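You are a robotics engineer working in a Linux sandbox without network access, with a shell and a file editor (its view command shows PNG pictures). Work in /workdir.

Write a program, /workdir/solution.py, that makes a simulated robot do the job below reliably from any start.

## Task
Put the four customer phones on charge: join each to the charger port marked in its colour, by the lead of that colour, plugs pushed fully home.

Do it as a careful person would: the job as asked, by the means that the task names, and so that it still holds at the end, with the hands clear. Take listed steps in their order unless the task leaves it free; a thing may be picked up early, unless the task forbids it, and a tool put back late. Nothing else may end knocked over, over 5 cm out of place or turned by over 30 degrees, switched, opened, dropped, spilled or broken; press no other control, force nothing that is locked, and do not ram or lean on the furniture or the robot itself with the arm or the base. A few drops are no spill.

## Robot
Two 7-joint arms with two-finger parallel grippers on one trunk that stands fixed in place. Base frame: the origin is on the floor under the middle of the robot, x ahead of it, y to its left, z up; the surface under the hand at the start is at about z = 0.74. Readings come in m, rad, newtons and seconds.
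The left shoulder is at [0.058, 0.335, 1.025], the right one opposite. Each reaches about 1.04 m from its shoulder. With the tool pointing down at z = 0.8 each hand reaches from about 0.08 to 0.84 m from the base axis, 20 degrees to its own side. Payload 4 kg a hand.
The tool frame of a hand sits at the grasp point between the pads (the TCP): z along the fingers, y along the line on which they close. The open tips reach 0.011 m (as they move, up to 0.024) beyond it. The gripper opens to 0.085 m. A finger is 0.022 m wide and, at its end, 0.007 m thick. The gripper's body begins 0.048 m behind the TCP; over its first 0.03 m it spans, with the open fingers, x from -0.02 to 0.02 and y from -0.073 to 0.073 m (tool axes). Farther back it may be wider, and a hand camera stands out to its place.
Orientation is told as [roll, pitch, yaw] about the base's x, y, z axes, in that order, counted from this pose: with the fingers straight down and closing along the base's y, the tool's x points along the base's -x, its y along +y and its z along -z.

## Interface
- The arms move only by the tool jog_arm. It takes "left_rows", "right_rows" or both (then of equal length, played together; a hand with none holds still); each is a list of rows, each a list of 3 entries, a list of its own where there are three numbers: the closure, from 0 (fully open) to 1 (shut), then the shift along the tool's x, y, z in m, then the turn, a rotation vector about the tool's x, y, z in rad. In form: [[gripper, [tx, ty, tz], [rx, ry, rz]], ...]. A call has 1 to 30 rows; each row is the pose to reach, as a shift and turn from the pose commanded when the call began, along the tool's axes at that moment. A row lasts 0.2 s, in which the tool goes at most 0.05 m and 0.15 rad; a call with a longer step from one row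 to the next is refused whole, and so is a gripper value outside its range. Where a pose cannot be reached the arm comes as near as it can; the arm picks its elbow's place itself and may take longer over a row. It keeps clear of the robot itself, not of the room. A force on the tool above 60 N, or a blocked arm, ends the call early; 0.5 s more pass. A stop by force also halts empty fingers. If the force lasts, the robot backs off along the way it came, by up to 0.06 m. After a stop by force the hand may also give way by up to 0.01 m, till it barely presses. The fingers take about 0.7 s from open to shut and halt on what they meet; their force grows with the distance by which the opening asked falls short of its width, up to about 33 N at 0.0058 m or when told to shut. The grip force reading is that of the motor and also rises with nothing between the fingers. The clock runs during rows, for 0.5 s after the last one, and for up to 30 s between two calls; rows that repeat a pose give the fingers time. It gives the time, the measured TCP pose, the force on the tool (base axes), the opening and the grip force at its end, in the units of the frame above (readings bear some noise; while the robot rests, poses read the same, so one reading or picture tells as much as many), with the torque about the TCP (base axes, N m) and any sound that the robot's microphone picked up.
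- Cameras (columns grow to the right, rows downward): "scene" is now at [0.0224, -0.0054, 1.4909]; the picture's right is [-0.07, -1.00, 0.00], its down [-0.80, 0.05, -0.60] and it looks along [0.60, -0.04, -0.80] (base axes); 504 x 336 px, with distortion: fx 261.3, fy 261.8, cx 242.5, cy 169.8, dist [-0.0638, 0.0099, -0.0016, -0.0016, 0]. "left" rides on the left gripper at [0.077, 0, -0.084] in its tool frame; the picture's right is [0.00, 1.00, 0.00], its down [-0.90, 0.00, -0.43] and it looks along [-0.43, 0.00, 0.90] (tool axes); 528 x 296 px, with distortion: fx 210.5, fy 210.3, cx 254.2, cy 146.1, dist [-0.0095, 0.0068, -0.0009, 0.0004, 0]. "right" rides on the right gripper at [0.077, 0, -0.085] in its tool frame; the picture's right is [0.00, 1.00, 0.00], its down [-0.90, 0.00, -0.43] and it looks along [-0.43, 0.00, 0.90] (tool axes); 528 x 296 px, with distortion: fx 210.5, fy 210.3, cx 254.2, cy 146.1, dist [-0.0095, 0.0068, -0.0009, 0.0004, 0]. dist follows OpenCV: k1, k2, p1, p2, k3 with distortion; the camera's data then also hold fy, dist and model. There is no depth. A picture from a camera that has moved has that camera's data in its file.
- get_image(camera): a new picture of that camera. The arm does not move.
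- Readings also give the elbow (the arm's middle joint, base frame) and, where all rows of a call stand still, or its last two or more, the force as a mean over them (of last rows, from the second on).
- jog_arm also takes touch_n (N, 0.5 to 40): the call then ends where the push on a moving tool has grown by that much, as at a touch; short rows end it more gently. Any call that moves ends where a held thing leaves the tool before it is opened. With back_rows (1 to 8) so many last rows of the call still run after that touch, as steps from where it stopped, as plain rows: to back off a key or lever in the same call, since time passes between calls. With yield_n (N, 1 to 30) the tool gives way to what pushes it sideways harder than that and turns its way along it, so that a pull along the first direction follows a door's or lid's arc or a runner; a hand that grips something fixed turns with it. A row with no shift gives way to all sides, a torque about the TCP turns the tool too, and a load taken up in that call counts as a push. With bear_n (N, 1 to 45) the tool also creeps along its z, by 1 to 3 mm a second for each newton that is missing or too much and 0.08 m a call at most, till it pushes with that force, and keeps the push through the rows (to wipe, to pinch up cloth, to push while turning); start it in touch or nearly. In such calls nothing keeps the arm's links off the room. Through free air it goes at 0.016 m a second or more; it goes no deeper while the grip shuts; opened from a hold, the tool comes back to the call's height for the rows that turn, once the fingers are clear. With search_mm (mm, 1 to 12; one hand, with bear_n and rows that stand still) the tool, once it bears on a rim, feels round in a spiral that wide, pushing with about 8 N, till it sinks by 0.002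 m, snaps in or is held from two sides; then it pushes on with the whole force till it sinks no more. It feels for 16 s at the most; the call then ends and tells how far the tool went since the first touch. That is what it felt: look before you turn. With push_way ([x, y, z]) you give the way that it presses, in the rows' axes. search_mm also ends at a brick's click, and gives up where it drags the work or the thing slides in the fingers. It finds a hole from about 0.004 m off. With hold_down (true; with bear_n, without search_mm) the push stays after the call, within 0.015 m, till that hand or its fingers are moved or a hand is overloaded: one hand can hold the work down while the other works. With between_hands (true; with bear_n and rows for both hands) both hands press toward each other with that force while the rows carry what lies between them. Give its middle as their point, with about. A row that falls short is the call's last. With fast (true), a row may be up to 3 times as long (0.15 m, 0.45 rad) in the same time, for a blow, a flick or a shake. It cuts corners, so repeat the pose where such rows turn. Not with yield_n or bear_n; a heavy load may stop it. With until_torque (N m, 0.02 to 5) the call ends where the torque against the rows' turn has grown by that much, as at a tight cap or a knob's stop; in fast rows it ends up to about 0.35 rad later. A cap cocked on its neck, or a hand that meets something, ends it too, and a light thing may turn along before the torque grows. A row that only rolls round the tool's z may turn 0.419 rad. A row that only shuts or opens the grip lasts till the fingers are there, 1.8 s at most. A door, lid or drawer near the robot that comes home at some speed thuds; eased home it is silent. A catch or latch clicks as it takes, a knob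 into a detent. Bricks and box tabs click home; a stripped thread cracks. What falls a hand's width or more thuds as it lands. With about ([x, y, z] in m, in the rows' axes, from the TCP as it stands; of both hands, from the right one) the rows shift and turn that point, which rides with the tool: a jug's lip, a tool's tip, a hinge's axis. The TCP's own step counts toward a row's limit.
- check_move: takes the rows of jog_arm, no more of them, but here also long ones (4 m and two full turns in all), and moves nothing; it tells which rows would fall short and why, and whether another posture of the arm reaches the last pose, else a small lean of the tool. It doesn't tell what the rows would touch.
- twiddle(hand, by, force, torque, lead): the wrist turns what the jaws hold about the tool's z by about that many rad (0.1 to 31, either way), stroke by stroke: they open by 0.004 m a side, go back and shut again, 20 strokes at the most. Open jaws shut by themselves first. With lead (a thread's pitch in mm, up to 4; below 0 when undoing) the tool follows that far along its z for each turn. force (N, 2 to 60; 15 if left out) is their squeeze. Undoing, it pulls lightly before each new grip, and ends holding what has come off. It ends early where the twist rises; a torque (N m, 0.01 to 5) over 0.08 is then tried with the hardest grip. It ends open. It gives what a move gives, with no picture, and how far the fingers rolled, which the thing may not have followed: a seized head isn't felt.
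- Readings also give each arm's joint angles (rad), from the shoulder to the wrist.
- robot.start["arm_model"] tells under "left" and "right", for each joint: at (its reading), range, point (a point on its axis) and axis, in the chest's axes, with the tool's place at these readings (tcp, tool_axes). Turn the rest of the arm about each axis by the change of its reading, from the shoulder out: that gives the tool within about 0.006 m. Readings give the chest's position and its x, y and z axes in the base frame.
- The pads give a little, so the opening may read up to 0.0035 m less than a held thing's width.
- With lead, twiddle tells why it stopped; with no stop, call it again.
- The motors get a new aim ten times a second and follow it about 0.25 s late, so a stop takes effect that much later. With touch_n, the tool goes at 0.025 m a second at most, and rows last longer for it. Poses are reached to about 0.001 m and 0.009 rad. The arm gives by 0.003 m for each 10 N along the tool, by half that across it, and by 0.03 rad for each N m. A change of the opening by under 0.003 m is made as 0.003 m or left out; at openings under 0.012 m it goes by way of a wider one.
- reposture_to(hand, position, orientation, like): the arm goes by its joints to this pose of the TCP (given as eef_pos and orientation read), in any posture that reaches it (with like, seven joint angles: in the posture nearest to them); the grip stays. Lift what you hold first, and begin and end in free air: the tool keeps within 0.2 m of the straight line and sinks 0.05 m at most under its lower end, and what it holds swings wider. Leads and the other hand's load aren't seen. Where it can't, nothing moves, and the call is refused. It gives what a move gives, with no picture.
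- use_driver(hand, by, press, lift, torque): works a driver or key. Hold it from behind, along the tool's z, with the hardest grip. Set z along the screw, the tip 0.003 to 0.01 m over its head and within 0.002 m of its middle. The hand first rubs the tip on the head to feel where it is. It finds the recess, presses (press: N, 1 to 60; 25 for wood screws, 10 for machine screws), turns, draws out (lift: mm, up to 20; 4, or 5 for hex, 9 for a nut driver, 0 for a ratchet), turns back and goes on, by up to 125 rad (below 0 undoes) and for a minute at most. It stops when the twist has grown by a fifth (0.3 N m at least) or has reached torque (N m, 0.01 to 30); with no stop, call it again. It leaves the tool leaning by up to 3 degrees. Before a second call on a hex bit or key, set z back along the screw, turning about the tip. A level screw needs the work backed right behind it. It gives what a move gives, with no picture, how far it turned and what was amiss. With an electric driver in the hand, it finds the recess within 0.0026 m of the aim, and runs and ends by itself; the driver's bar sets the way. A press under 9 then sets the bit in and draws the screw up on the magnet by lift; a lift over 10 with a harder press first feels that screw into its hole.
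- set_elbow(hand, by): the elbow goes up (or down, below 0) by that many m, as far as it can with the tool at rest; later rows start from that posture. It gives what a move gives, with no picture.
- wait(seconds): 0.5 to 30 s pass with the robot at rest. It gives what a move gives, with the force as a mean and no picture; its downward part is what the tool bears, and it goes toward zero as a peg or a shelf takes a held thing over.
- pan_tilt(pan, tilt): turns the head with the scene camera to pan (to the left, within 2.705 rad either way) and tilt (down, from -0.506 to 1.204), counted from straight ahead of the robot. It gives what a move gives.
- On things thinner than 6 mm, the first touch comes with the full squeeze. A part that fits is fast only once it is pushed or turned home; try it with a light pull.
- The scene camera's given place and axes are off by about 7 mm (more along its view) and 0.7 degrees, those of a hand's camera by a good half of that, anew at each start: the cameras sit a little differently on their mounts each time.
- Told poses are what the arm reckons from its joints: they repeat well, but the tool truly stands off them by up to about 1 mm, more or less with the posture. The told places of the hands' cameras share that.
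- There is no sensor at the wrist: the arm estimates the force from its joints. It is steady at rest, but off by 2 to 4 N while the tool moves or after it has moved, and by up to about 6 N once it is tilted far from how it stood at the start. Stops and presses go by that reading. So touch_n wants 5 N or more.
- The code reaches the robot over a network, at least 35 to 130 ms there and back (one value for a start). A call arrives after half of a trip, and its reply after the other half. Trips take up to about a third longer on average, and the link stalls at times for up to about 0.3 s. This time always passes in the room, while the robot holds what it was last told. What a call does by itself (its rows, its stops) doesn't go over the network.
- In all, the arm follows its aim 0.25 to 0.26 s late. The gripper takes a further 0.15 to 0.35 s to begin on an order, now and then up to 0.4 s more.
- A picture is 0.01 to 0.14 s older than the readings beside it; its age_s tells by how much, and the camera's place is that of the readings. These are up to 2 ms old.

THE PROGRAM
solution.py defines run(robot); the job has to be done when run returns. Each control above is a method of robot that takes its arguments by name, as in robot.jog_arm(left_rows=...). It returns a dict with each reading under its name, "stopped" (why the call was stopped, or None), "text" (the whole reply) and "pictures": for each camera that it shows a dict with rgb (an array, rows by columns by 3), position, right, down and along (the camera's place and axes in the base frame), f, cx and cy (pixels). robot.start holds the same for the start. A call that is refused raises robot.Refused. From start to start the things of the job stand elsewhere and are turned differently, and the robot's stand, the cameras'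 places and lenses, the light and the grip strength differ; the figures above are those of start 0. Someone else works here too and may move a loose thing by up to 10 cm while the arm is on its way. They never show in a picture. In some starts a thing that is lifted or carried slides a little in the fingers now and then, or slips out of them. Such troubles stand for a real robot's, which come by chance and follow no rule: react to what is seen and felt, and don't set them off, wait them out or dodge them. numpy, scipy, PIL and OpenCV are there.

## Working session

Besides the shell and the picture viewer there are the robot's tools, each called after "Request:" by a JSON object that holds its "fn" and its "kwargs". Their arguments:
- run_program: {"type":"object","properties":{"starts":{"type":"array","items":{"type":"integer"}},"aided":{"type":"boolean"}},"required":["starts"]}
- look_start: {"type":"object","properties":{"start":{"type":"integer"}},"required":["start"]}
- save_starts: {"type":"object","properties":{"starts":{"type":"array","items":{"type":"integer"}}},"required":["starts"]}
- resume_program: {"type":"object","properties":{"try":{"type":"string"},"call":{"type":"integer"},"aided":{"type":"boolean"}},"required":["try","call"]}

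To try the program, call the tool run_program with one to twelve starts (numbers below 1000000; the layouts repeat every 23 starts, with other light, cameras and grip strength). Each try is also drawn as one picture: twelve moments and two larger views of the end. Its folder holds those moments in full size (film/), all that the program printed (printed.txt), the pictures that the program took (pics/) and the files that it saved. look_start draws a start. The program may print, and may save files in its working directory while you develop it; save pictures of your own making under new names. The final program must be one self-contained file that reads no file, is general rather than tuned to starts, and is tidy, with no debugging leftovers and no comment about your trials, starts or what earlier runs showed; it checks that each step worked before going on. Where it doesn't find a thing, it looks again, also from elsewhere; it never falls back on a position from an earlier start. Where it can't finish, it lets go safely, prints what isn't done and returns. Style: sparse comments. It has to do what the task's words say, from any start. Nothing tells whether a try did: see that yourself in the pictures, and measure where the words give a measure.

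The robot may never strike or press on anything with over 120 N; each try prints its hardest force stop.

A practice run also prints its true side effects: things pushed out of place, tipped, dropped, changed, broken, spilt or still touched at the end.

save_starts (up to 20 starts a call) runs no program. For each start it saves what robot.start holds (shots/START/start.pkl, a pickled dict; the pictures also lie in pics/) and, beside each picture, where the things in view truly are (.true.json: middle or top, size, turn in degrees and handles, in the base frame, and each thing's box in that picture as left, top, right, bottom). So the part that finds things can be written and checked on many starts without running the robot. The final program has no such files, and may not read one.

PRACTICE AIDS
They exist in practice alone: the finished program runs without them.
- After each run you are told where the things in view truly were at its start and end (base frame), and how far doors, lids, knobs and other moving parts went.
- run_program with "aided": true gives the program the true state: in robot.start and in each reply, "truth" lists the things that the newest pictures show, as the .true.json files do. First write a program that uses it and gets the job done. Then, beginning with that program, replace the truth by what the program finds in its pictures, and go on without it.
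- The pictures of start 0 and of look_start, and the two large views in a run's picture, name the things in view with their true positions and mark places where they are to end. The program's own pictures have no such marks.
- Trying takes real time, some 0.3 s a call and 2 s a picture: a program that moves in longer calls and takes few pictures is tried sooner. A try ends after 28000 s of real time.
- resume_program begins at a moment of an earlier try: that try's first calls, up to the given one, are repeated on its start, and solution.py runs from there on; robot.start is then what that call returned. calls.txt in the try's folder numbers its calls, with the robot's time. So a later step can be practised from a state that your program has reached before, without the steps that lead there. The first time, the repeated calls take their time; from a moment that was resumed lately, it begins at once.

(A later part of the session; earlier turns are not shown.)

```bash
cd /workdir && cat src/e_job.py
```

```text
class Grasp:
    """How a plug sits in a hand. A firm grasp is one that can push it home."""

    def __init__(self, plug, place, angles, firm=True):
        self.plug, self.pitch, self.firm = plug, plug.pose[4] - angles[1], firm
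        self.offset = (plug.place - place) @ tool_axes(*angles) * [1, 0, 1]
        self.lean, self.height = angles[1], place[2]

    def plug_at(self, place, angles):
        return Plug(self.plug.colour, self.plug.kind,
                    [*place + tool_axes(*angles) @ self.offset, 0, angles[1] + self.pitch, angles[2]])

    def pose_for(self, nose, yaw):
        """The hand's pose that holds the plug level with the tip of its nose at a place."""
        angles = np.array([0, -self.pitch, yaw])
        body = nose - (self.plug.shape.length / 2 + self.plug.shape.nose) * ahead(yaw)
        return body - tool_axes(*angles) @ self.offset, angles


class Job:
    def __init__(self, robot):
        self.rig = Rig(robot)
        self.hands = self.rig.hands
        self.seated, self.tries = set(), Counter()
        self.station, self.table, self.kinds, self.sides = None, None, {}, {}

    # ---- finding things

    def park(self, *hands):
        goals = {hand: ([0.45, 0.37 * hand.sign, 0.97], [0, LEAN, 0]) for hand in hands}
        if any(np.linalg.norm(hand.place - place) > 0.02 for hand, (place, _) in goals.items()):
            self.rig.move(goals)

    def find_ports_roughly(self):
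        for x, y, z, pitch in ((0.58, 0, 0.94, -0.3), (0.55, 0.1, 0.96, -0.4), (0.55, -0.1, 0.96, -0.4),
                               (0.5, 0, 1.0, -0.2), (0.64, 0, 0.98, -0.5)):
            self.rig.move({hand: ([x, y + 0.14 * hand.sign, z], [0, pitch, 0]) for hand in self.hands})
            views = [hand.look() for hand in self.hands]
            rows = [marks for marks in map(find_marks, views) if marks]
            if not rows:
                continue
            marks, guesses = rows[0], {}
            middle, yaw = np.mean(list(marks.values()), 0), facing(marks.values())
            for colour in COLOURS:
                guesses[colour, 'charger'] = marks[colour] - 0.012 * ahead(yaw) - 0.011 * UP
                length, edge = max((find_phone(view, colour, middle, yaw) for view in views), key=lambda f: f[0])
                if length:
                    guesses[colour, 'phone'] = edge - 0.006 * ahead(yaw)
            if len(guesses) == 8:
                return guesses
        raise Trouble('the charger and the four phones were not found')

    def measure_ports(self, hand, guesses):
        """Looks at the ports from many sides, which also shows how the hand's camera really sits."""
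        self.park(*self.hands)
        station, views = Station(guesses), []
        for shift in (0, 0.025, -0.025):
            for back, side, height, pitch, yaw in ((0.11, 0.11, 0.105, -0.7, 0), (0.1, 0.1, 0.11, -0.65, -0.5),
                                                   (0.13, 0.03, 0.09, -0.9, 0), (0.11, -0.1, 0.105, -0.7, 0),
                                                   (0.1, -0.04, 0.11, -0.65, 0.45), (0.11, 0, 0.105, -0.7, 0),
                                                   (0.1, 0.05, 0.135, -0.4, 0)):
                camera = station.middle + station.axes @ [-back, side * hand.sign + shift, height]
                hand.move(*hand.aimed(camera, [0, pitch, station.yaw + yaw * hand.sign]), within=0.002)
                views.append(hand.look())
            tips = [hand.place + hand.axes @ [0.0079, side * hand.gap / 2, 0.0115] for side in (1, -1)]
            result = calibrate(views, guesses, station.yaw, tips)
            if result and len(result[1]) == 8 and result[3] < 1:
                hand.mount, hand.ports, widths, _ = result
                for colour in COLOURS:
                    self.kinds[colour, 'charger'] = 'wide'
                    self.kinds[colour, 'phone'] = 'small' if widths[colour, 'phone'] > 0.008 else 'pin'
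                return
        raise Trouble('the ports could not be made out')

    def survey(self, shift=(0, 0, 0)):
        views = []
        for back, side in ((0.105, 0.15), (0.19, 0.135)):
            goals = {hand: hand.aimed(self.station.middle + [-back, side * hand.sign, 0.25] + shift, [0, -0.05, 0])
                     for hand in self.hands}
            self.rig.move(goals)
            self.rig.move(goals)
            views += [hand.look() for hand in self.hands]
        self.park(*self.hands)
        self.table = TableMap(views, self.station, np.mean([hand.table_z for hand in self.hands]))

    def feel_table(self, hand):
        self.park(*self.hands)
        spots = grid(self.station.middle, self.station.axes[:, 0], self.station.axes[:, 1],
                     np.arange(-0.17, -0.04, 0.01), np.arange(0.0, 0.22, 0.01) * hand.sign).reshape(-1, 3)
        place, angles = hand.over(spots[np.argmax(self.table.at(self.table.freedom(), spots))], LEAN, 0, 0)
        hand.opening = 0.02
        hand.move(place + 0.06 * UP, angles)
        hand.move(place + 0.012 * UP, angles, 0.1)
        if not hand.feel(place - 0.012 * UP, 6):
            raise Trouble('the table was not felt')
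        hand.table_z += hand.place[2] - place[2]
        hand.withdraw()

    def set_up(self):
        guesses = self.find_ports_roughly()
        for hand in self.hands:
            self.measure_ports(hand, guesses)
            guesses = hand.ports
        self.station = Station(guesses)
        self.survey()
        for hand in self.hands:
            self.feel_table(hand)
        self.dev('ready')

    def at_home(self, hand, key):
        kind, yaw = self.kinds[key], self.station.yaw
        return Plug(key[0], kind, [*hand.ports[key] - SHAPES[kind].length / 2 * ahead(yaw), 0, 0, yaw])

    def free_spot(self, plug, partner):
        """An open place for a plug, on the side of its partner toward which the lead bends by itself."""
        natural = self.sides.get(plug[0], 1) * (1 if plug[1] == 'charger' else -1)
        back, side = np.meshgrid(np.arange(0.075, 0.14, 0.005), np.arange(-0.16, 0.161, 0.005), indexing='ij')
        across = self.station.axes[:, 1]
        spots = grid(self.station.middle + (partner - self.station.middle) @ across * across,
                     -self.station.axes[:, 0], across, back[:, 0], side[0])
        freedom = self.table.freedom(plug[0])
        room = np.minimum(self.table.at(freedom, spots), self.table.at(freedom, spots - 0.025 * self.station.axes[:, 0]) + 0.01)
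        worth = (np.minimum(room, 0.035) - 0.4 * np.maximum(0, 0.07 - np.abs(side)) - 0.03 * (natural * side < 0)
                 - 0.08 * np.abs(side) - 0.05 * back - 0.3 * np.maximum(0, np.abs((spots - self.station.middle) @ across) - 0.22))
        best = np.unravel_index(np.argmax(worth), worth.shape)
        return spots[best], worth[best]

    # ---- handling plugs

    def nearest_hands(self, y):
        return sorted(self.hands, key=lambda hand: -hand.sign * y)

    def plan(self, plug):
        """A hand and a lean to take a plug with, and whether that hand can also put it in."""
        port, yaw, fallback = self.hands[0].ports[plug.key], self.station.yaw, None
        for lean, hand in itertools.product((LEAN, LEAN - 0.2), self.nearest_hands(plug.place[1] + port[1])):
            place, angles = hand.at_plug(plug, lean)
            if hand.reaches((place + HOVER * UP, angles), (place, angles)):
                fallback = fallback or (hand, lean, False)
                if hand.reaches(Grasp(plug, place, angles).pose_for(port + 0.03 * ahead(yaw), yaw)):
                    return hand, lean, True
        for lean, hand in itertools.product((0, -LEAN), self.hands):
            place, angles = hand.at_plug(plug, lean)
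            if not fallback and hand.reaches((place + HOVER * UP, angles), (place, angles)):
                fallback = hand, lean, False
        if not fallback:
            raise Trouble(f'the {plug.name} is out of reach')
        return fallback

    def pick(self, hand, plug, lean):
        hand.opening = plug.shape.width + 0.008
        views = []
        for height, speed in ((0.11, 0.22), (HOVER, 0.12), (0.02, 0.12)):
            place, angles = hand.at_plug(plug, lean)
            hand.move(place + height * UP, angles, speed, within=0.002)
            views.append(hand.look())
            plug = plug.lying(views[-1:], hand.table_z)
            if plug.misfit > 0.25:
                raise Trouble(f'the {plug.name} is not where it was')
        self.dev('hover', hand, plug, views)
        place, angles = hand.at_plug(plug, lean)
        hand.move(place + 0.011 * UP, angles, 0.06, within=0.0008)
        hand.feel(place)
        for _ in range(2):
            hand.open(0)
            if abs(hand.gap - plug.shape.width) < 0.0012 or abs(hand.gap - plug.shape.height) < 0.0012:
                plug = Plug(plug.colour, plug.kind, [*plug.place, np.pi / 2 * (hand.gap < plug.shape.width - 0.003), *plug.pose[4:]])
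                grasp = Grasp(plug, hand.place, hand.angles, hand.place[2] < place[2] + 0.0015 and not plug.on_edge)
                self.dev('gripped', hand, grasp)
                return grasp
            hand.open(plug.shape.width + 0.008)
            hand.move(place + 0.003 * UP, angles, 0.03)
        raise Trouble(f'the {plug.name} could not be gripped')

    def set_down(self, hand, grasp, partner):
        """Lays the held plug in the open, flat and pointing ahead, to be taken anew."""
        spot, _ = self.free_spot(grasp.plug.key, partner)
        goal, angles = hand.over(spot, grasp.lean, self.station.yaw)
        goal[2] = max(goal[2], min(grasp.height, goal[2] + 0.004)) + 0.001
        self.dev('set_down', hand, spot)
        hand.move(np.array([*hand.place[:2], max(hand.place[2], goal[2] + 0.05)]), speed=0.1)
        hand.move(goal + 0.05 * UP, angles, 0.1)
        if grasp.plug.on_edge:
            hand.move(goal + 0.015 * UP, angles + [0.75 * (-1) ** self.tries[grasp.plug.key], 0, 0], 0.1)
        else:
            hand.move(goal + 0.015 * UP, angles, 0.1)
            hand.feel(goal)
        hand.open(grasp.plug.shape.width + 0.012)
        hand.withdraw()

    def lay_out(self, hand, grasp):
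        """Lifts the whole lead clear of the others and lowers its free end on to an open place, which it returns."""
        key, yaw = grasp.plug.key, self.station.yaw
        spot, _ = self.free_spot(other_end(key), hand.ports[key])
        above = spot + 0.015 * ahead(yaw) + 0.02 * np.sign((hand.ports[key] - spot) @ leftward(yaw)) * leftward(yaw)
        nose_up, top = np.array([0, LEAN - 0.7, yaw]), hand.table_z + HANGING_HEIGHT
        self.dev('lay', hand, grasp, spot)
        hand.move(hand.place + 0.04 * UP, speed=0.1)
        hand.move(np.array([np.clip(hand.place[0], above[0] - 0.02, above[0] + 0.02), hand.place[1], top]), nose_up, 0.15)
        hand.move(np.array([*above[:2], top]), nose_up, 0.1)
        hand.move(np.array([*above[:2], top - HANGING_HEIGHT / 2]), nose_up, 0.09)
        return spot

    def insert(self, hand, grasp):
        """Pushes the held plug home and lets go. Otherwise it stays in the hand, clear of the port."""
        plug, yaw = grasp.plug, self.station.yaw
        port, way = hand.ports[plug.key], ahead(yaw)
        hand.move(*grasp.pose_for(port - 0.04 * way + 0.035 * UP, yaw), 0.1)
        for aside, up in np.roll(AIMS, -2 * (self.tries[plug.key] - 1), 0)[:2]:
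            hand.move(*grasp.pose_for(port - 0.04 * way, yaw), 0.1)
            front, back = grasp.plug_at(hand.place, hand.angles).ends(hand.look())
            self.dev('staged', hand, grasp, front, back)
            if abs(front) > 0.0025:
                print(f'the {plug.name} has shifted in the fingers')
                return False
            hand.move(*grasp.pose_for(port - 0.005 * way + aside * leftward(yaw) + up * UP, yaw), 0.06, within=0.0005)
            self.dev('front', hand, grasp)
            home = hand.push(way, plug.shape.nose + 0.009, 32, 'snap')
            self.dev('pushed', hand, grasp, home)
            if home:
                self.seated.add(plug.key)
                hand.open(plug.shape.width + 0.01)
                hand.withdraw()
                self.dev('left', hand, plug.key)
                return True
            hand.move(hand.place - (plug.shape.nose + 0.008) * way, speed=0.03)
        hand.move(*grasp.pose_for(port - 0.04 * way, yaw), 0.1)
        return False

    def unplug(self, hand, key):
        plug, yaw = self.at_home(hand, key), self.station.yaw
        place, angles = hand.at_plug(plug, LEAN)
        hand.opening = plug.shape.width + 0.01
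        hand.move(place + 0.08 * UP, angles)
        hand.move(place + 0.015 * UP, angles, 0.08, within=0.0008)
        hand.feel(place)
        hand.open(0)
        if abs(hand.gap - plug.shape.width) > 0.0012:
            raise Trouble(f'the {plug.name} could not be gripped in its port')
        grasp = Grasp(plug, hand.place, hand.angles)
        if not hand.push(-ahead(yaw), 0.008, 32, 'pop'):
            raise Trouble(f'the {plug.name} did not come out')
        self.seated.discard(key)
        hand.move(*grasp.pose_for(hand.ports[key] - 0.04 * ahead(yaw), yaw), 0.06)
        return grasp

    def connect(self, plug, partner):
        hand, lean, direct = self.plan(plug)
        grasp = self.pick(hand, plug, lean)
        if direct and grasp.firm:
            if other_end(plug.key) in self.seated:
                hand.move(hand.place + 0.075 * UP, speed=0.1)
            else:
                partner = self.lay_out(hand, grasp)
            if self.insert(hand, grasp):
                return
        self.set_down(hand, grasp, partner)

    def begin_again(self, key):
        """Takes out a lead's seated plug so as to lay out anew its other end, which cannot be taken."""
        hand = self.nearest_hands(self.hands[0].ports[key][1])[0]
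        grasp = self.unplug(hand, key)
        partner = self.lay_out(hand, grasp)
        self.tries[key] = 1
        if not self.insert(hand, grasp):
            self.set_down(hand, grasp, partner)

    # ---- choosing what to do

    def loose_plugs(self):
        found = {}
        for colour in COLOURS:
            ends = [(colour, end) for end in ENDS]
            taken = [self.at_home(self.hands[0], key).place for key in ends if key in self.seated]
            plugs = self.table.plugs(colour, [self.kinds[key] for key in ends if key not in self.seated], taken)
            found.update((plug.key, plug) for plug in plugs)
            if len(plugs) == 2 and colour not in self.sides:
                wide, other = (found[key] for key in ends)
                self.sides[colour] = np.sign((wide.place - other.place) @ leftward(wide.yaw))
        return found

    def cost(self, plug):
        cost = 3 * self.table.crowding(plug) + 0.5 * plug.on_edge + 0.4 * self.tries[plug.key]
        if other_end(plug.key) in self.seated:
            return cost
        loose = [colour for colour in COLOURS if not any((colour, end) in self.seated for end in ENDS)]
        room = self.free_spot(other_end(plug.key), self.hands[0].ports[plug.key])[1]
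        return (cost + 1.5 + 0.5 * sum(self.table.lies_on(other, plug.colour) for other in loose) - 10 * room
                + 2 * abs(plug.place[1] - self.station.middle[1]) + 0.7 * (plug.kind != 'wide'))

    def step(self):
        for shift in ((0, 0, 0), (-0.03, 0.05, 0.02), (0.03, -0.05, -0.03)):
            self.survey(shift)
            plugs = self.loose_plugs()
            waiting = [other_end(key) for key in sorted(self.seated) if other_end(key) not in self.seated]
            if plugs and all(key in plugs for key in waiting):
                break
        for key in waiting:
            if key not in plugs or self.tries[key] % 4 == 3:
                self.tries[key] += 1
                self.dev('again', key)
                return self.begin_again(other_end(key))
        if not plugs:
            raise Trouble('no loose plug is in sight')
        plug = min(plugs.values(), key=self.cost)
        self.dev('choose', list(plugs.values()), plug, self.table)
        self.tries[plug.key] += 1
        partner = other_end(plug.key)
        self.connect(plug, plugs[partner].place if partner in plugs else self.hands[0].ports[partner])

    def work(self):
        self.set_up()
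        for _ in range(18):
            if len(self.seated) == len(self.kinds):
                break
            try:
                self.step()
            except Trouble as trouble:
                print(trouble)
                for hand in self.hands:
                    if hand.opening < FULL_GAP:
                        hand.open(0.03)
                        hand.withdraw()
        self.survey()


def run(robot):
    job = Job(robot)
    try:
        job.work()
    except Trouble as trouble:
        print(trouble)
    job.dev('end')
```

```bash
cd /workdir && ls runs | tail -30; ls runs/025_start5; cat brief.sh; cat maps.py; cat tools.py; ls shots | head -30; du -sh runs shots
```

```text
017_start4
018_start10
018_start12
018_start14
018_start15
018_start16
018_start19
018_start21
018_start22
018_start5
018_start7
018_start8
019_start0
020_start0
020_start1
020_start10
020_start4
021_start0
022_start0
022_start1
022_start4
023_start0
023_start4
024_start0
025_start0
025_start2
025_start3
025_start4
025_start5
025_start7
calls.txt
film.png
full.txt
map0095.png
map0156.png
map0208.png
map0261.png
map0326.png
map0371.png
map0442.png
map0481.png
map0537.png
map0576.png
map0614.png
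map0662.png
map0720.png
map0732.png
map0745.png
map0794.png
map0853.png
printed.txt
solution.py
#!/bin/bash
# brief.sh run [from] [to]
awk -v a=${2:-0} -v b=${3:-99999} '{ if ($1 ~ /^[0-9]+$/) t=$1; if (t>=a && t<=b) print }' $1/full.txt | grep -v -E " front | pushed |ready" | sed -E 's/ \| [a-z]{2}:.*//; s/the commanded pose is now the measured one//; s/ +/ /g' | cut -c1-200
import sys,glob
from tools import *
d=sys.argv[1]; fs=sorted(glob.glob(d+'/map*.png'))
if len(sys.argv)>2: fs=fs[int(sys.argv[2]):int(sys.argv[3])]
sheet(fs,'v/a.png',cols=3,s=0.75,rot=False)
import cv2, numpy as np, pickle, json, glob
def up(im, s, interp=cv2.INTER_CUBIC): return cv2.resize(im,None,fx=s,fy=s,interpolation=interp)
def sheet(files,out,cols=2,s=1.4,crop=None,rot=True,label=True):
    ims=[]
    for f in files:
        im=cv2.imread(f) if isinstance(f,str) else f
        if crop: im=im[crop[1]:crop[3],crop[0]:crop[2]]
        if rot and not(isinstance(f,str) and 'scene' in f): im=im[::-1,::-1]
        im=up(np.ascontiguousarray(im),s)
        if label and isinstance(f,str): cv2.putText(im,f.split('/')[-1][:-4],(3,14),0,0.5,(255,0,255),1)
        ims.append(im)
    h=max(i.shape[0] for i in ims); w=max(i.shape[1] for i in ims)
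    ims=[cv2.copyMakeBorder(i,0,h-i.shape[0]+2,0,w-i.shape[1]+2,0) for i in ims]
    while len(ims)%cols: ims.append(ims[0]*0)
    cv2.imwrite(out,np.vstack([np.hstack(ims[i:i+cols]) for i in range(0,len(ims),cols)]))
class Cam:
    def __init__(s,d):
        s.p=np.array(d['position'],float); s.R=np.array([d['right'],d['down'],d['along']],float).T
        u,_,vt=np.linalg.svd(s.R); s.R=u@vt
        s.K=np.array([[d['f'],0,d['cx']],[0,d.get('fy',d['f']),d['cy']],[0,0,1.]]); s.D=np.array(d.get('dist',[0]*5),float)
        s.rgb=d.get('rgb')
    def ray(s,uv):
        uv=np.asarray(uv,float); n=cv2.undistortPoints(uv.reshape(-1,1,2),s.K,s.D).reshape(-1,2)
        d=np.c_[n,np.ones(len(n))]@s.R.T; d/=np.linalg.norm(d,axis=1)[:,None]
        return d.reshape(uv.shape[:-1]+(3,))
    def pix(s,P):
        P=np.asarray(P,float); q=(P.reshape(-1,3)-s.p)@s.R
        return cv2.projectPoints(q,np.zeros(3),np.zeros(3),s.K,s.D)[0].reshape(P.shape[:-1]+(2,))
    def onz(s,uv,z):
        d=s.ray(uv); return s.p+d*((z-s.p[2])/d[...,2])[...,None]
def load(f):
    d=json.load(open(f[:-4]+'.json')); d['rgb']=cv2.imread(f)[:,:,::-1].copy(); return d
def tri(cams,uvs):
    A=np.zeros((3,3));b=np.zeros(3)
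    for c,uv in zip(cams,uvs):
        d=c.ray(uv);M=np.eye(3)-np.outer(d,d);A+=M;b+=M@c.p
    P=np.linalg.solve(A,b)
    return P,[np.round(c.pix(P)-uv,1) for c,uv in zip(cams,uvs)]
def ortho(c,o,ex,ey,nx,ny,res):
    i,j=np.meshgrid(np.arange(nx),np.arange(ny))
    P=np.array(o)+i[...,None]*res*np.array(ex)+j[...,None]*res*np.array(ey)
    uv=c.pix(P).astype(np.float32)
    return cv2.remap(c.rgb,uv[...,0],uv[...,1],cv2.INTER_CUBIC)
def datasets():
    out={}
    for f in sorted(glob.glob('runs/01[78]_start*/data.pkl')):
        out[int(f.split('start')[1].split('/')[0])]=pickle.load(open(f,'rb'))
    return out
0
1
10
11
12
13
14
15
16
17
18
19
2
20
21
22
3
4
5
6
7
8
9
412M	runs
49M	shots
```

```bash
cd /workdir && cat runs/025_start5/full.txt | cut -c1-220
```

```text
  84 ready [(np.float64(0.7402), array([658.6, -69. , 759.1])), (np.float64(0.7404), array([658.9, -69.4, 759. ]))] small
  95 choose blue wide [ 535.  -211.7  742.9] yaw -7  crowd 0.00 | rw:2.11 rs:2.57 yw:1.85 yp:2.58 gw:2.09 gs:2.79 bw:1.56 bp:2.30
 108 hover right mis 0.006  true [-0.1  0.4 -0.4] p0
 115 gripped gap 16.1 true [-0.1  0.1 -0.4] p0 ends [-0.9  1.2] 
 115 lay [583.9 -91.  759.1]
 131 staged gap 16.1 true [-0.4  0.1 -0.5] p-0 ends [-0.4  1.9] 
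 133 front gap 16.1 true [-0.6 -0.2 -0.2] p-0 nose [-5.   0.5  0.2]
 141 pushed gap 16.1 true [-0.4 -0.1 -0.4] p-0 nose [8.8 0.4 0.3]
     SNAP wide right -1.5/1 0.8/2 2.5/5 3.7/7 5.4/11 9.0/10 | end [14.  -0.1  0.3] [-9.5 -0.9  4.1]
 156 choose blue pin [ 574.4 -103.5  744.4] yaw -30  crowd 0.13 | rs:2.57 yw:2.07 yp:2.58 gw:2.07 gs:3.41 bp:0.39
 169 hover right mis 0.009  true [-0.5 -0.   0.2] p2
 174 gripped gap 8.8 true [-0.5 -0.1  0.2] p2 ends [-0.9  1.8] 
 180 staged gap 8.8 true [-0.4  0.1  0.4] p2 ends [-0.5  4. ] 
 182 front gap 8.8 true [-0.6  0.4  0.4] p2 nose [-5.1  0.1  0.1]
 193 pushed gap 8.8 true [-0.8  0.4  0. ] p-0 nose [15.1  0.2 -0.8]
     SNAP pin right -1.9/0 1.3/-0 3.5/2 5.7/6 8.4/4 9.5/8 10.3/13 13.5/14 15.5/15 | end [20.5  0.3 -0.6] [-14.7  -1.6   5.3]
 208 choose yellow wide [ 562.6 -123.6  743.8] yaw -26  crowd 0.00 | rs:2.57 rw:2.25 yw:1.29 yp:2.08 gw:2.07 gs:2.79
 219 hover right mis 0.007  true [-1.1 -0.3  0.6] p2
 224 gripped gap 16.1 true [-1.1  0.3  0.6] p1 ends [-0.9  1.1] 
 224 lay [ 583.5 -201.2  759.1]
 239 staged gap 16.1 true [-2.2  0.1 -1.5] p3 ends [-4.7 -1.2] 
  !! the yellow wide plug has shifted in the fingers
 239 set_down right [ 548.7 -131.   759.1]
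 261 choose green wide [505.4  60.5 742.6] yaw -3  crowd 0.00 | rs:2.57 rw:2.27 yw:2.21 yp:2.61 gw:2.07 gs:2.78
 274 hover right mis 0.005  true [ 0.1  0.5 -0.4] p0
 280 gripped gap 16.1 true [ 0.1 -0.1 -0.4] p0 ends [-0.5  1.3] 
 280 lay [ 583.4 -264.1  759.1]
 299 staged gap 16.1 true [ 0.6  0.  -0.1] p0 ends [0.7 2.4] 
 303 front gap 16.1 true [-0.   0.6  0.3] p-0 nose [-5.1 -0.5 -0.5]
 311 pushed gap 16.1 true [-0.1 -0.2  0.4] p-1 nose [ 9.   0.4 -0.6]
     SNAP wide right -1.4/0 0.6/2 1.9/5 3.4/10 4.5/13 7.2/13 9.4/15 | end [14.4  0.6  0.1] [-15.3  -0.4   5.2]
 327 choose green small [ 584.8 -270.5  741.5] yaw -20  crowd 0.00 | rs:2.07 rw:1.82 yw:1.78 gs:0.00
 336 hover right mis 0.009  true [ 0.5  0.5 -0.6] p0
 341 gripped gap 11.9 true [-0.1 -0.2  0.4] p0 ends [-0.9  0.9] 
 348 staged gap 11.9 true [0.7 0.7 0.9] p0 ends [0.5 2.5] 
 350 front gap 11.9 true [ 0.7  0.3 -0.4] p-0 nose [-5.4  0.3 -0.3]
 356 pushed gap 11.9 true [-0.2  0.2  0. ] p-1 nose [ 6.5  0.5 -0.7]
     SNAP small right -2.1/-0 0.8/2 1.7/4 3.5/8 7.0/7 | end [12.   0.3 -0.2] [-6.9 -1.   1.9]
 371 choose yellow wide [ 549.2 -131.7  743.2] yaw -0  crowd 0.00 | rs:2.07 rw:1.85 yw:1.75 yp:2.41
 380 hover right mis 0.012  true [-0.5  0.8 -0.4] p0
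 385 gripped gap 16.1 true [-0.5  0.5 -0.4] p0 ends [-1.2  0.5] 
 385 lay [ 518.5 -201.   759.1]
 400 staged gap 16.1 true [ 0.   0.6 -0.8] p-14 ends [ 2.3 -1.5] 
 402 front gap 16.1 true [-0.2  0.6 -0.3] p-14 nose [-5.  -0.2  0.1]
 416 pushed gap 16.1 true [-11.5   0.7  -1.8] p-11 nose [12.3 -0.3  0.5]
     NOSNAP wide right -1.5/-0 1.0/2 1.4/4 1.6/8 1.7/14 1.9/19 2.0/23 2.7/26 4.8/27 5.6/27 6.9/27 8.4/27 13.5/27 | end [18.5  0.2  0.9] [-26.8  -0.6  -3.7]
 420 staged gap 16.1 true [-11.2  -0.4  -1.7] p-11 ends [-10.8  -9.8] 
  !! the yellow wide plug has shifted in the fingers
 420 set_down right [ 518.8 -126.   759.1]
 443 choose red wide [596.4   8.8 742.8] yaw 26  crowd 0.08 | rs:2.07 rw:1.74 yw:2.12 yp:2.23
 454 hover right mis 0.008  true [-0.   0.1 -0.4] p0
 459 gripped gap 16.1 true [ 0.5  0.4 -0.4] p0 ends [0.3 1.9] LOOSE
 459 set_down right [579.2  33.  759.1]
 481 choose yellow wide [ 512.3 -124.5  742.9] yaw 13  crowd 0.00 | rw:2.49 rs:2.58 yw:2.12 yp:2.24
 491 hover right mis 0.008  true [-0.1  0.6 -0.4] p0
 498 gripped gap 16.1 true [-0.3 -0.1 -0.4] p0 ends [-0.9  0.9] 
 498 lay [ 523.5 -201.   759.1]
 513 staged gap 16.1 true [-0.5 -0.2 -0.3] p-0 ends [-1.   0.6] 
 515 front gap 16.1 true [0.1 0.4 0.2] p-0 nose [-5.3  0.9 -0.4]
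 522 pushed gap 16.1 true [-0.5  0.  -0.1] p-0 nose [ 9.3  0.2 -0.1]
     SNAP wide right -2.9/0 0.8/0 2.4/4 3.9/8 5.9/10 9.2/10 | end [14.2 -0.6  0.5] [-9.9 -0.8  5.9]
 538 choose yellow pin [ 538.5 -219.5  743.2] yaw -48  crowd 0.00 | rw:1.98 rs:2.08 yp:0.00
 548 hover left mis 0.007  true [ 0.1  0.2 -0.7] p0
 554 gripped gap 8.8 true [ 0.1 -0.1  0.3] p0 ends [-0.5  1.2] 
 554 set_down left [ 518.5 -200.7  759.1]
 577 choose yellow pin [ 525.9 -207.8  742.9] yaw -42  crowd 0.01 | rw:1.94 rs:2.08 yp:0.42
 587 hover left mis 0.008  true [0.5 0.8 0.3] p0
 592 gripped gap 8.8 true [0.5 0.6 0.3] p0 ends [-0.9  1.2] 
 592 set_down left [ 518.4 -245.7  759.1]
 614 choose yellow pin [ 523.3 -248.6  742.4] yaw -39  crowd 0.00 | rw:1.95 rs:2.08 yp:0.80
 622 hover right mis 0.010  true [-0.3  0.7  0.2] p1
 628 gripped gap 9.1 true [-0.3  0.1  0.2] p1 ends [-1.1 -0.7] 
 634 staged gap 8.8 true [-0.3  0.5 -0.7] p1 ends [-0.8  1.4] 
 638 front gap 8.8 true [ 0.6  0.5 -0.7] p1 nose [-4.9  0.8  0.5]
 648 pushed gap 8.8 true [-0.3  0.5 -0.8] p1 nose [15.  -0.2  0.7]
     SNAP pin right -1.9/0 0.2/-0 3.9/0 5.3/3 8.5/4 9.7/9 11.2/13 15.1/12 | end [20.1 -0.9  0.2] [-11.6  -1.3   1.7]
 663 choose red wide [584.   34.2 743. ] yaw 12  crowd 0.00 | rw:1.94 rs:2.08
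 673 hover right mis 0.006  true [-0.  -0.  -0.4] p0
 677 gripped gap 16.1 true [ 0.2  0.4 -0.4] p0 ends [-0.3  1. ] 
 677 lay [ 533.7 -139.   759.1]
 693 staged gap 16.1 true [-0.3  0.3  0.5] p-0 ends [-0.6  0.8] 
 698 front gap 16.1 true [-0.3  0.3 -0.1] p0 nose [-5.1  0.1  0.1]
 705 pushed gap 16.1 true [-0.5  0.1 -0.3] p-0 nose [9.  0.3 0.2]
     SNAP wide right -3.0/0 0.3/2 2.7/4 3.8/6 5.4/12 8.5/11 | end [13.5  0.2  0.3] [-11.   -1.    4.6]
 720 choose red small [ 468.3 -136.6  743.3] yaw -99  crowd 0.00 | rs:0.00
  !! the red small plug is out of reach
 733 choose red small [ 468.2 -136.6  743. ] yaw -99  crowd 0.00 | rs:0.40
  !! the red small plug is out of reach
 745 choose red small [ 468.1 -136.5  743.7] yaw -99  crowd 0.00 | rs:0.80
  !! the red small plug is out of reach
 758 again ('red', 'phone')
 770 STOP right [627.3 -68.4 782.2] [3.8 0.9 0.4] gap 16.1 None ['heard: pop'] ['begin_again', 'unplug', 'push', 'shift']
 773 lay [ 533.7 -139.   759.1]
 778 STOP right [ 568.4  -68.8 1099.8] [ 3.7  0.4 -0.8] gap 0.0 stopped in row 13 (right hand): the held thing left the tool; the commanded pose is now the measured one ['heard: thud, thud'] ['begin_again', 'lay_out', 'm
  !! the right hand was stopped: stopped in row 13 (right hand): the held thing left the tool; the commanded pose is now the measured one
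 794 choose red small [ 467.8 -136.3  743.5] yaw -88  crowd 0.00 | rs:3.62
 805 hover left mis 0.010  true [ 0.   0.4 -0.4] p0
 810 gripped gap 11.9 true [0.  0.3 0.6] p0 ends [-0.6  0.9] 
 810 lay [584.4 111.5 759.1]
 826 staged gap 11.9 true [-0.2  0.5  0.3] p-0 ends [-0.3  0.9] 
 831 front gap 11.9 true [-0.4  0.6 -0.1] p0 nose [-4.8  0.3  0.3]
 839 pushed gap 11.9 true [-1.4  0.1  0.4] p-3 nose [ 8.1 -0.3 -1.2]
     SNAP small left -3.1/0 0.2/3 1.6/7 2.3/10 3.6/14 3.8/19 7.6/16 | end [12.6 -0.9 -1.1] [-16.4   1.8   2.6]
 853 choose red wide [605.6 122.8 743. ] yaw 65  crowd 0.00 | rw:0.80
 861 hover left mis 0.010  true [-0.3 -0.2 -0.2] p0
 868 gripped gap 16.1 true [-0.3  0.2 -0.2] p0 ends [-0.5  0.5] 
 875 staged gap 16.1 true [-0.4  0.1 -0.1] p0 ends [-0.4  0.9] 
 880 front gap 16.1 true [-0.1  0.2  0.5] p0 nose [-4.9  1.   0.4]
 891 pushed gap 16.1 true [-9.8 -0.1  0.2] p28 nose [12.8  3.1  5.8]
     NOSNAP wide left -2.6/1 -1.5/5 -1.2/9 0.2/11 1.2/15 1.6/19 1.8/23 7.6/18 9.6/20 13.2/19 | end [18.2  1.7  6.1] [-18.8   2.3   7.9]
 894 staged gap 16.1 true [-10.5   0.7  -0.4] p28 ends [-3.6 -2.8] 
  !! the red wide plug has shifted in the fingers
 894 set_down left [584.4 111.5 759.1]
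  !!  917 end todo {('red', 'charger')} tries 18 8 ['heard: pop', 'heard: thud, thud']
```

View /workdir/runs/025_start5/film.png

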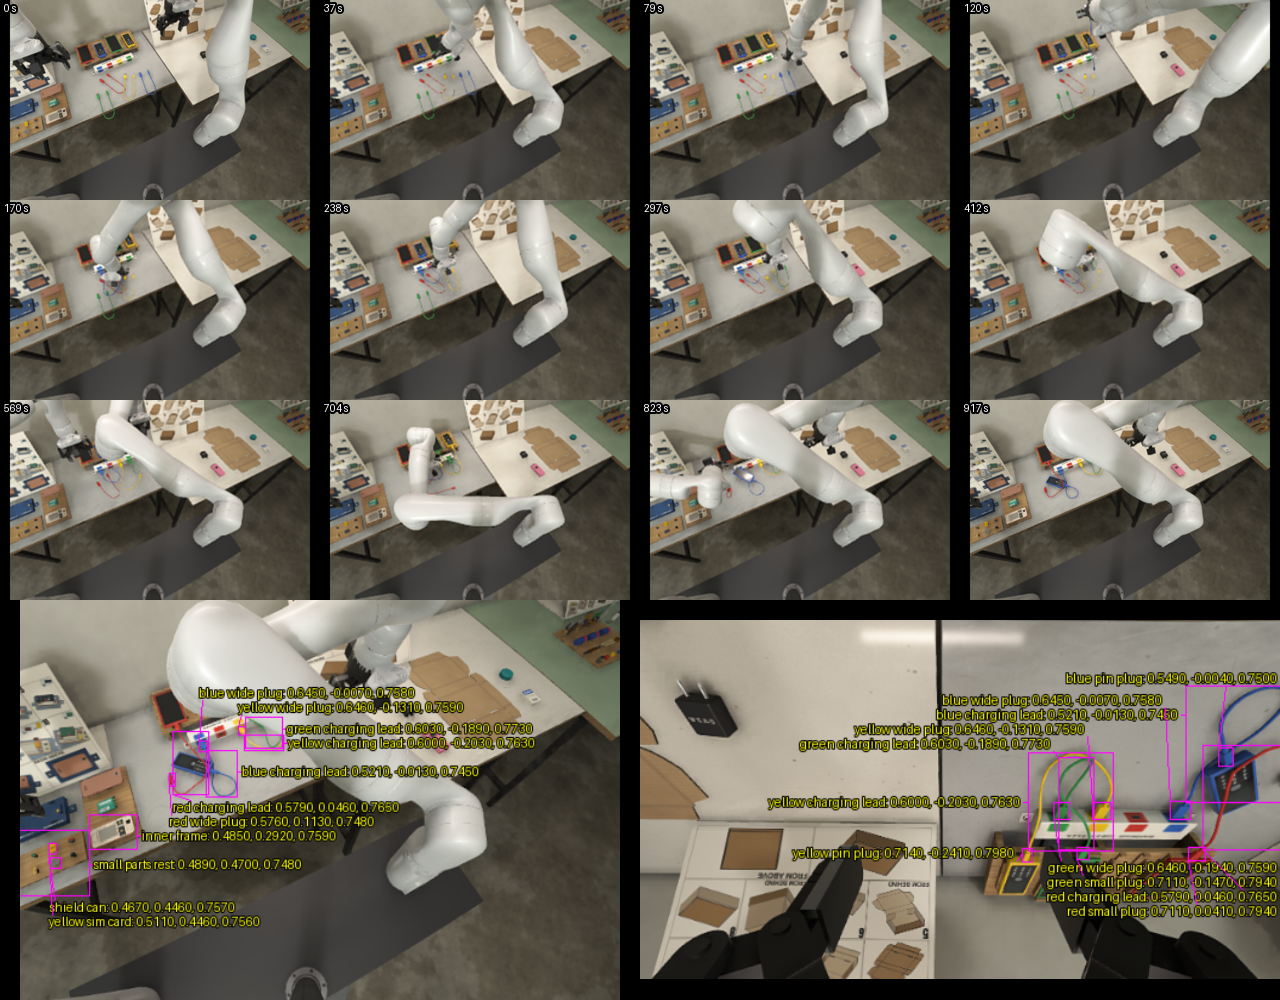

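```bash
cd /workdir && ls runs/025_start0 runs/025_start3; ls runs/018_start10 runs/017_start4; ls -la runs/*/log.pkl runs/*/data.pkl 2>/dev/null | head -40; python maps.py runs/025_start5 0 12
```

```text
runs/025_start0:
calls.txt
film.png
full.txt
log.pkl
map0089.png
map0143.png
map0187.png
map0243.png
map0288.png
map0341.png
map0385.png
map0441.png
printed.txt
solution.py

runs/025_start3:
calls.txt
film.png
full.txt
log.pkl
map0087.png
map0137.png
map0192.png
map0227.png
map0263.png
map0355.png
map0412.png
map0459.png
map0513.png
map0558.png
map0603.png
map0654.png
printed.txt
solution.py
runs/017_start4:
calls.txt
data.pkl
film.png
printed.txt
solution.py

runs/018_start10:
calls.txt
data.pkl
film.png
printed.txt
solution.py
-rw-r--r-- 1 agent agent 13221217 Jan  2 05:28 runs/017_start1/data.pkl
-rw-r--r-- 1 agent agent 13221271 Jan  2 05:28 runs/017_start4/data.pkl
-rw-r--r-- 1 agent agent 13221319 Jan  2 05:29 runs/018_start10/data.pkl
-rw-r--r-- 1 agent agent 13221255 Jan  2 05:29 runs/018_start14/data.pkl
-rw-r--r-- 1 agent agent 13221277 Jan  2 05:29 runs/018_start15/data.pkl
-rw-r--r-- 1 agent agent 13221287 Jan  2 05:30 runs/018_start16/data.pkl
-rw-r--r-- 1 agent agent 13221298 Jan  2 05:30 runs/018_start19/data.pkl
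-rw-r--r-- 1 agent agent 13221295 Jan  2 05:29 runs/018_start21/data.pkl
-rw-r--r-- 1 agent agent 13221322 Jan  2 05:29 runs/018_start7/data.pkl
-rw-r--r-- 1 agent agent 13221302 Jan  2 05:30 runs/018_start8/data.pkl
-rw-r--r-- 1 agent agent  5634781 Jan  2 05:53 runs/019_start0/log.pkl
-rw-r--r-- 1 agent agent  4227268 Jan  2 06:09 runs/020_start0/log.pkl
-rw-r--r-- 1 agent agent 17377868 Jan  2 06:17 runs/020_start1/log.pkl
-rw-r--r-- 1 agent agent 15968882 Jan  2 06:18 runs/020_start10/log.pkl
-rw-r--r-- 1 agent agent 12681211 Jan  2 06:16 runs/020_start4/log.pkl
-rw-r--r-- 1 agent agent 30053119 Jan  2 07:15 runs/025_start0/log.pkl
-rw-r--r-- 1 agent agent 34278815 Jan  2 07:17 runs/025_start2/log.pkl
-rw-r--r-- 1 agent agent 38974082 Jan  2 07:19 runs/025_start3/log.pkl
-rw-r--r-- 1 agent agent 31931113 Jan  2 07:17 runs/025_start4/log.pkl
-rw-r--r-- 1 agent agent 33809117 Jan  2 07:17 runs/025_start7/log.pkl
```

```bash
cd /workdir && python maps.py runs/025_start3 0 12 && cat runs/025_start3/full.txt | grep -v -E " front | pushed " | cut -c1-170
```

```text
  79 ready [(np.float64(0.7404), array([659.4,  31.6, 759.4])), (np.float64(0.7399), array([658.4,  31.2, 758.8]))] small
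  88 choose yellow wide [563.2 -54.5 743.6] yaw 13  crowd 0.00 | rw:1.45 rs:1.99 yw:1.35 yp:2.12 gw:2.16 gs:2.76 bw:1.67 bp:2.41
 101 hover right mis 0.014  true [0.4 0.5 0.1] p0
 105 gripped gap 16.1 true [0.4 0.7 0.1] p0 ends [-0.1  0.9] 
 105 lay [ 583.1 -100.8  758.9]
 119 staged gap 16.1 true [-1.7 -0.  -0.8] p4 ends [-4.6 -0.7] 
  !! the yellow wide plug has shifted in the fingers
 119 set_down right [583.2 -30.8 758.9]
 138 choose red wide [575.6  64.9 743.6] yaw 12  crowd 0.00 | rw:1.50 rs:1.99 yp:2.13 yw:1.70 gw:2.16 gs:2.76 bw:1.69 bp:2.41
 151 hover left mis 0.005  true [-1.  -0.4 -0.4] p0
 156 gripped gap 16.1 true [-0.8  0.1 -0.4] p0 ends [-0.5  0.8] 
 156 lay [558.2 -58.2 758.9]
 170 staged gap 16.1 true [-0.7 -0.4  0.3] p0 ends [-0.8  0.5] 
     SNAP wide left -2.2/0 0.1/-0 2.3/5 3.2/8 4.9/12 5.9/14 9.7/15 | end [14.7 -0.6  0.4] [-14.8   0.7   5.7]
 193 choose red small [543.  -18.9 743. ] yaw -11  crowd 0.17 | rs:0.51 yp:2.13 yw:1.70 gw:2.16 gs:2.72 bw:1.56 bp:2.48
 205 hover left mis 0.010  true [-1.2 -0.4 -0.6] p0
 209 gripped gap 11.5 true [ 4.3 -0.5  0.4] p0 ends [4.6 6.1] LOOSE
 209 set_down left [558.2 -58.2 758.9]
 228 choose red small [570.6 -54.8 742.9] yaw -26  crowd 0.36 | rs:1.49 yp:2.16 yw:2.74 gw:1.66 gs:2.24 bw:1.55 bp:2.41
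 240 hover left mis 0.007  true [-0.8 -0.5  0.3] p2
  !! the red small plug could not be gripped
 263 choose red small [572.  -57.3 742.8] yaw -29  crowd 0.22 | rs:1.46 yp:2.16 yw:2.31 gw:2.16 gs:2.74 bw:1.57 bp:2.42
 275 hover left mis 0.007  true [-1.3 -0.5  0.3] p2
  !! the red small plug could not be gripped
 297 again ('red', 'phone')
 316 STOP left [625.9  32.6 783.8] [-0.1  0.4  0.5] gap 16.1 None ['heard: pop'] ['begin_again', 'unplug', 'push', 'shift']
 319 lay [548.2 -53.2 758.9]
 333 staged gap 16.1 true [-0.7  0.3 -0.4] p2 ends [-2.2  0.7] 
     SNAP wide left -1.9/-1 0.9/0 3.1/2 4.4/6 5.0/9 8.6/10 | end [13.6 -0.6 -0.2] [-9.6  0.7  8.3]
 355 choose blue wide [ 617.6 -140.5  743.2] yaw 2  crowd 0.00 | rs:2.10 yp:2.13 yw:1.70 gw:1.66 gs:2.22 bw:1.58 bp:2.49
 366 hover right mis 0.007  true [0.8 0.2 0.1] p0
 371 gripped gap 16.1 true [0.8 0.6 0.1] p0 ends [0.2 1.7] 
 371 lay [538.3  29.4 758.9]
 387 staged gap 16.1 true [ 0.2 -0.1  0.5] p0 ends [1.1 2.2] 
     SNAP wide right -2.4/-0 -0.1/1 1.6/6 2.1/9 2.6/12 4.2/14 4.4/19 9.0/16 | end [14.   0.4  0.4] [-15.5  -3.2   7.5]
 412 choose blue pin [533.   10.6 743.2] yaw -48  crowd 0.00 | rs:2.41 yp:2.63 yw:2.20 gw:1.59 gs:2.89 bp:0.00
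 422 hover left mis 0.008  true [-0.3 -0.5 -0.9] p0
 427 gripped gap 8.7 true [-0.3  0.5  0.1] p0 ends [-1.4  1. ] 
 433 staged gap 8.7 true [-0.8  0.3 -0.4] p0 ends [0.3 3.5] 
     SNAP pin left -2.0/0 1.2/1 3.1/2 4.2/5 7.3/4 8.9/7 9.4/11 10.4/15 11.3/20 15.3/18 | end [20.3 -0.1 -0.2] [-18.5   3.5   1.9]
 460 choose yellow wide [589.3 -28.6 743.5] yaw -7  crowd 0.00 | rs:2.10 yw:1.70 yp:2.13 gw:2.09 gs:2.83
 470 hover right mis 0.015  true [0.1 0.5 0.1] p0
 475 gripped gap 16.1 true [0.2 0.1 0.1] p0 ends [0.1 1.2] 
 475 lay [ 583.1 -100.8  758.9]
 489 staged gap 16.1 true [0.2 0.2 0.8] p0 ends [0.3 1.3] 
     SNAP wide right -2.8/0 0.8/1 2.5/5 3.5/7 4.6/10 5.6/14 9.9/11 | end [14.9  0.3  0.1] [-10.9  -2.6   3.7]
 513 choose yellow pin [596.4 -93.3 743.5] yaw -7  crowd 0.00 | rs:2.02 yp:0.00 gw:1.59 gs:2.39
 522 hover right mis 0.008  true [-0.1 -0.4 -0.4] p0
 526 gripped gap 9.3 true [-0.2  0.5  0.6] p0 ends [-0.8  1. ] 
 531 staged gap 8.7 true [-0.2  0.5  0.6] p-1 ends [-0.  1.] 
     SNAP pin right -1.9/-0 1.2/-3 4.6/-2 5.8/1 7.7/2 9.9/4 10.7/8 11.9/14 14.5/12 16.5/15 | end [21.5 -0.4 -0.1] [-14.7  -2.1   2.3]
 558 choose red small [549.4 -30.9 742. ] yaw -42  crowd 0.00 | rs:1.60 gw:1.61 gs:2.39
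 567 hover left mis 0.007  true [-0.2 -0.7 -0.6] p0
 572 gripped gap 12.1 true [-0.2 -0.5  0.4] p0 ends [-0.1  1.1] 
 579 staged gap 12.1 true [-0.5 -0.  -0.4] p0 ends [-0.1  0.8] 
     SNAP small left -1.9/0 0.8/4 1.8/7 2.8/12 3.8/16 6.6/16 8.2/19 | end [13.2  0.1 -0.2] [-18.8   1.5   7.1]
 603 choose green wide [595.8 171.3 743.1] yaw -24  crowd 0.00 | gw:1.61
 610 hover left mis 0.005  true [-0.9 -1.  -0.4] p0
 615 gripped gap 16.1 true [-0.3  0.1 -0.4] p0 ends [-0.5  1.1] 
 615 lay [ 538.  -163.2  758.9]
 632 staged gap 16.1 true [-0.4 -0.1  0. ] p-0 ends [-0.   1.2] 
     SNAP wide left -2.1/-0 1.4/0 2.9/2 3.3/7 5.0/9 7.5/12 9.5/13 | end [14.5 -0.6  0.8] [-12.7   3.8   7.1]
 655 choose green small [ 539.2 -179.   743. ] yaw -49  crowd 0.00 | gs:0.00
 661 hover right mis 0.007  true [-0.4  0.5 -0.1] p0
 667 gripped gap 12.1 true [-0.4  0.1  0.9] p0 ends [-0.4  1.1] 
 674 staged gap 12.1 true [0.1 0.1 0.7] p0 ends [0.1 2.7] 
     SNAP small right -2.3/-1 1.2/2 2.3/4 3.6/5 5.9/9 7.8/11 | end [12.8  1.1  0.4] [-10.6  -4.6   3.1]
  !!  697 end todo set() tries 13 9 ['heard: pop']
```

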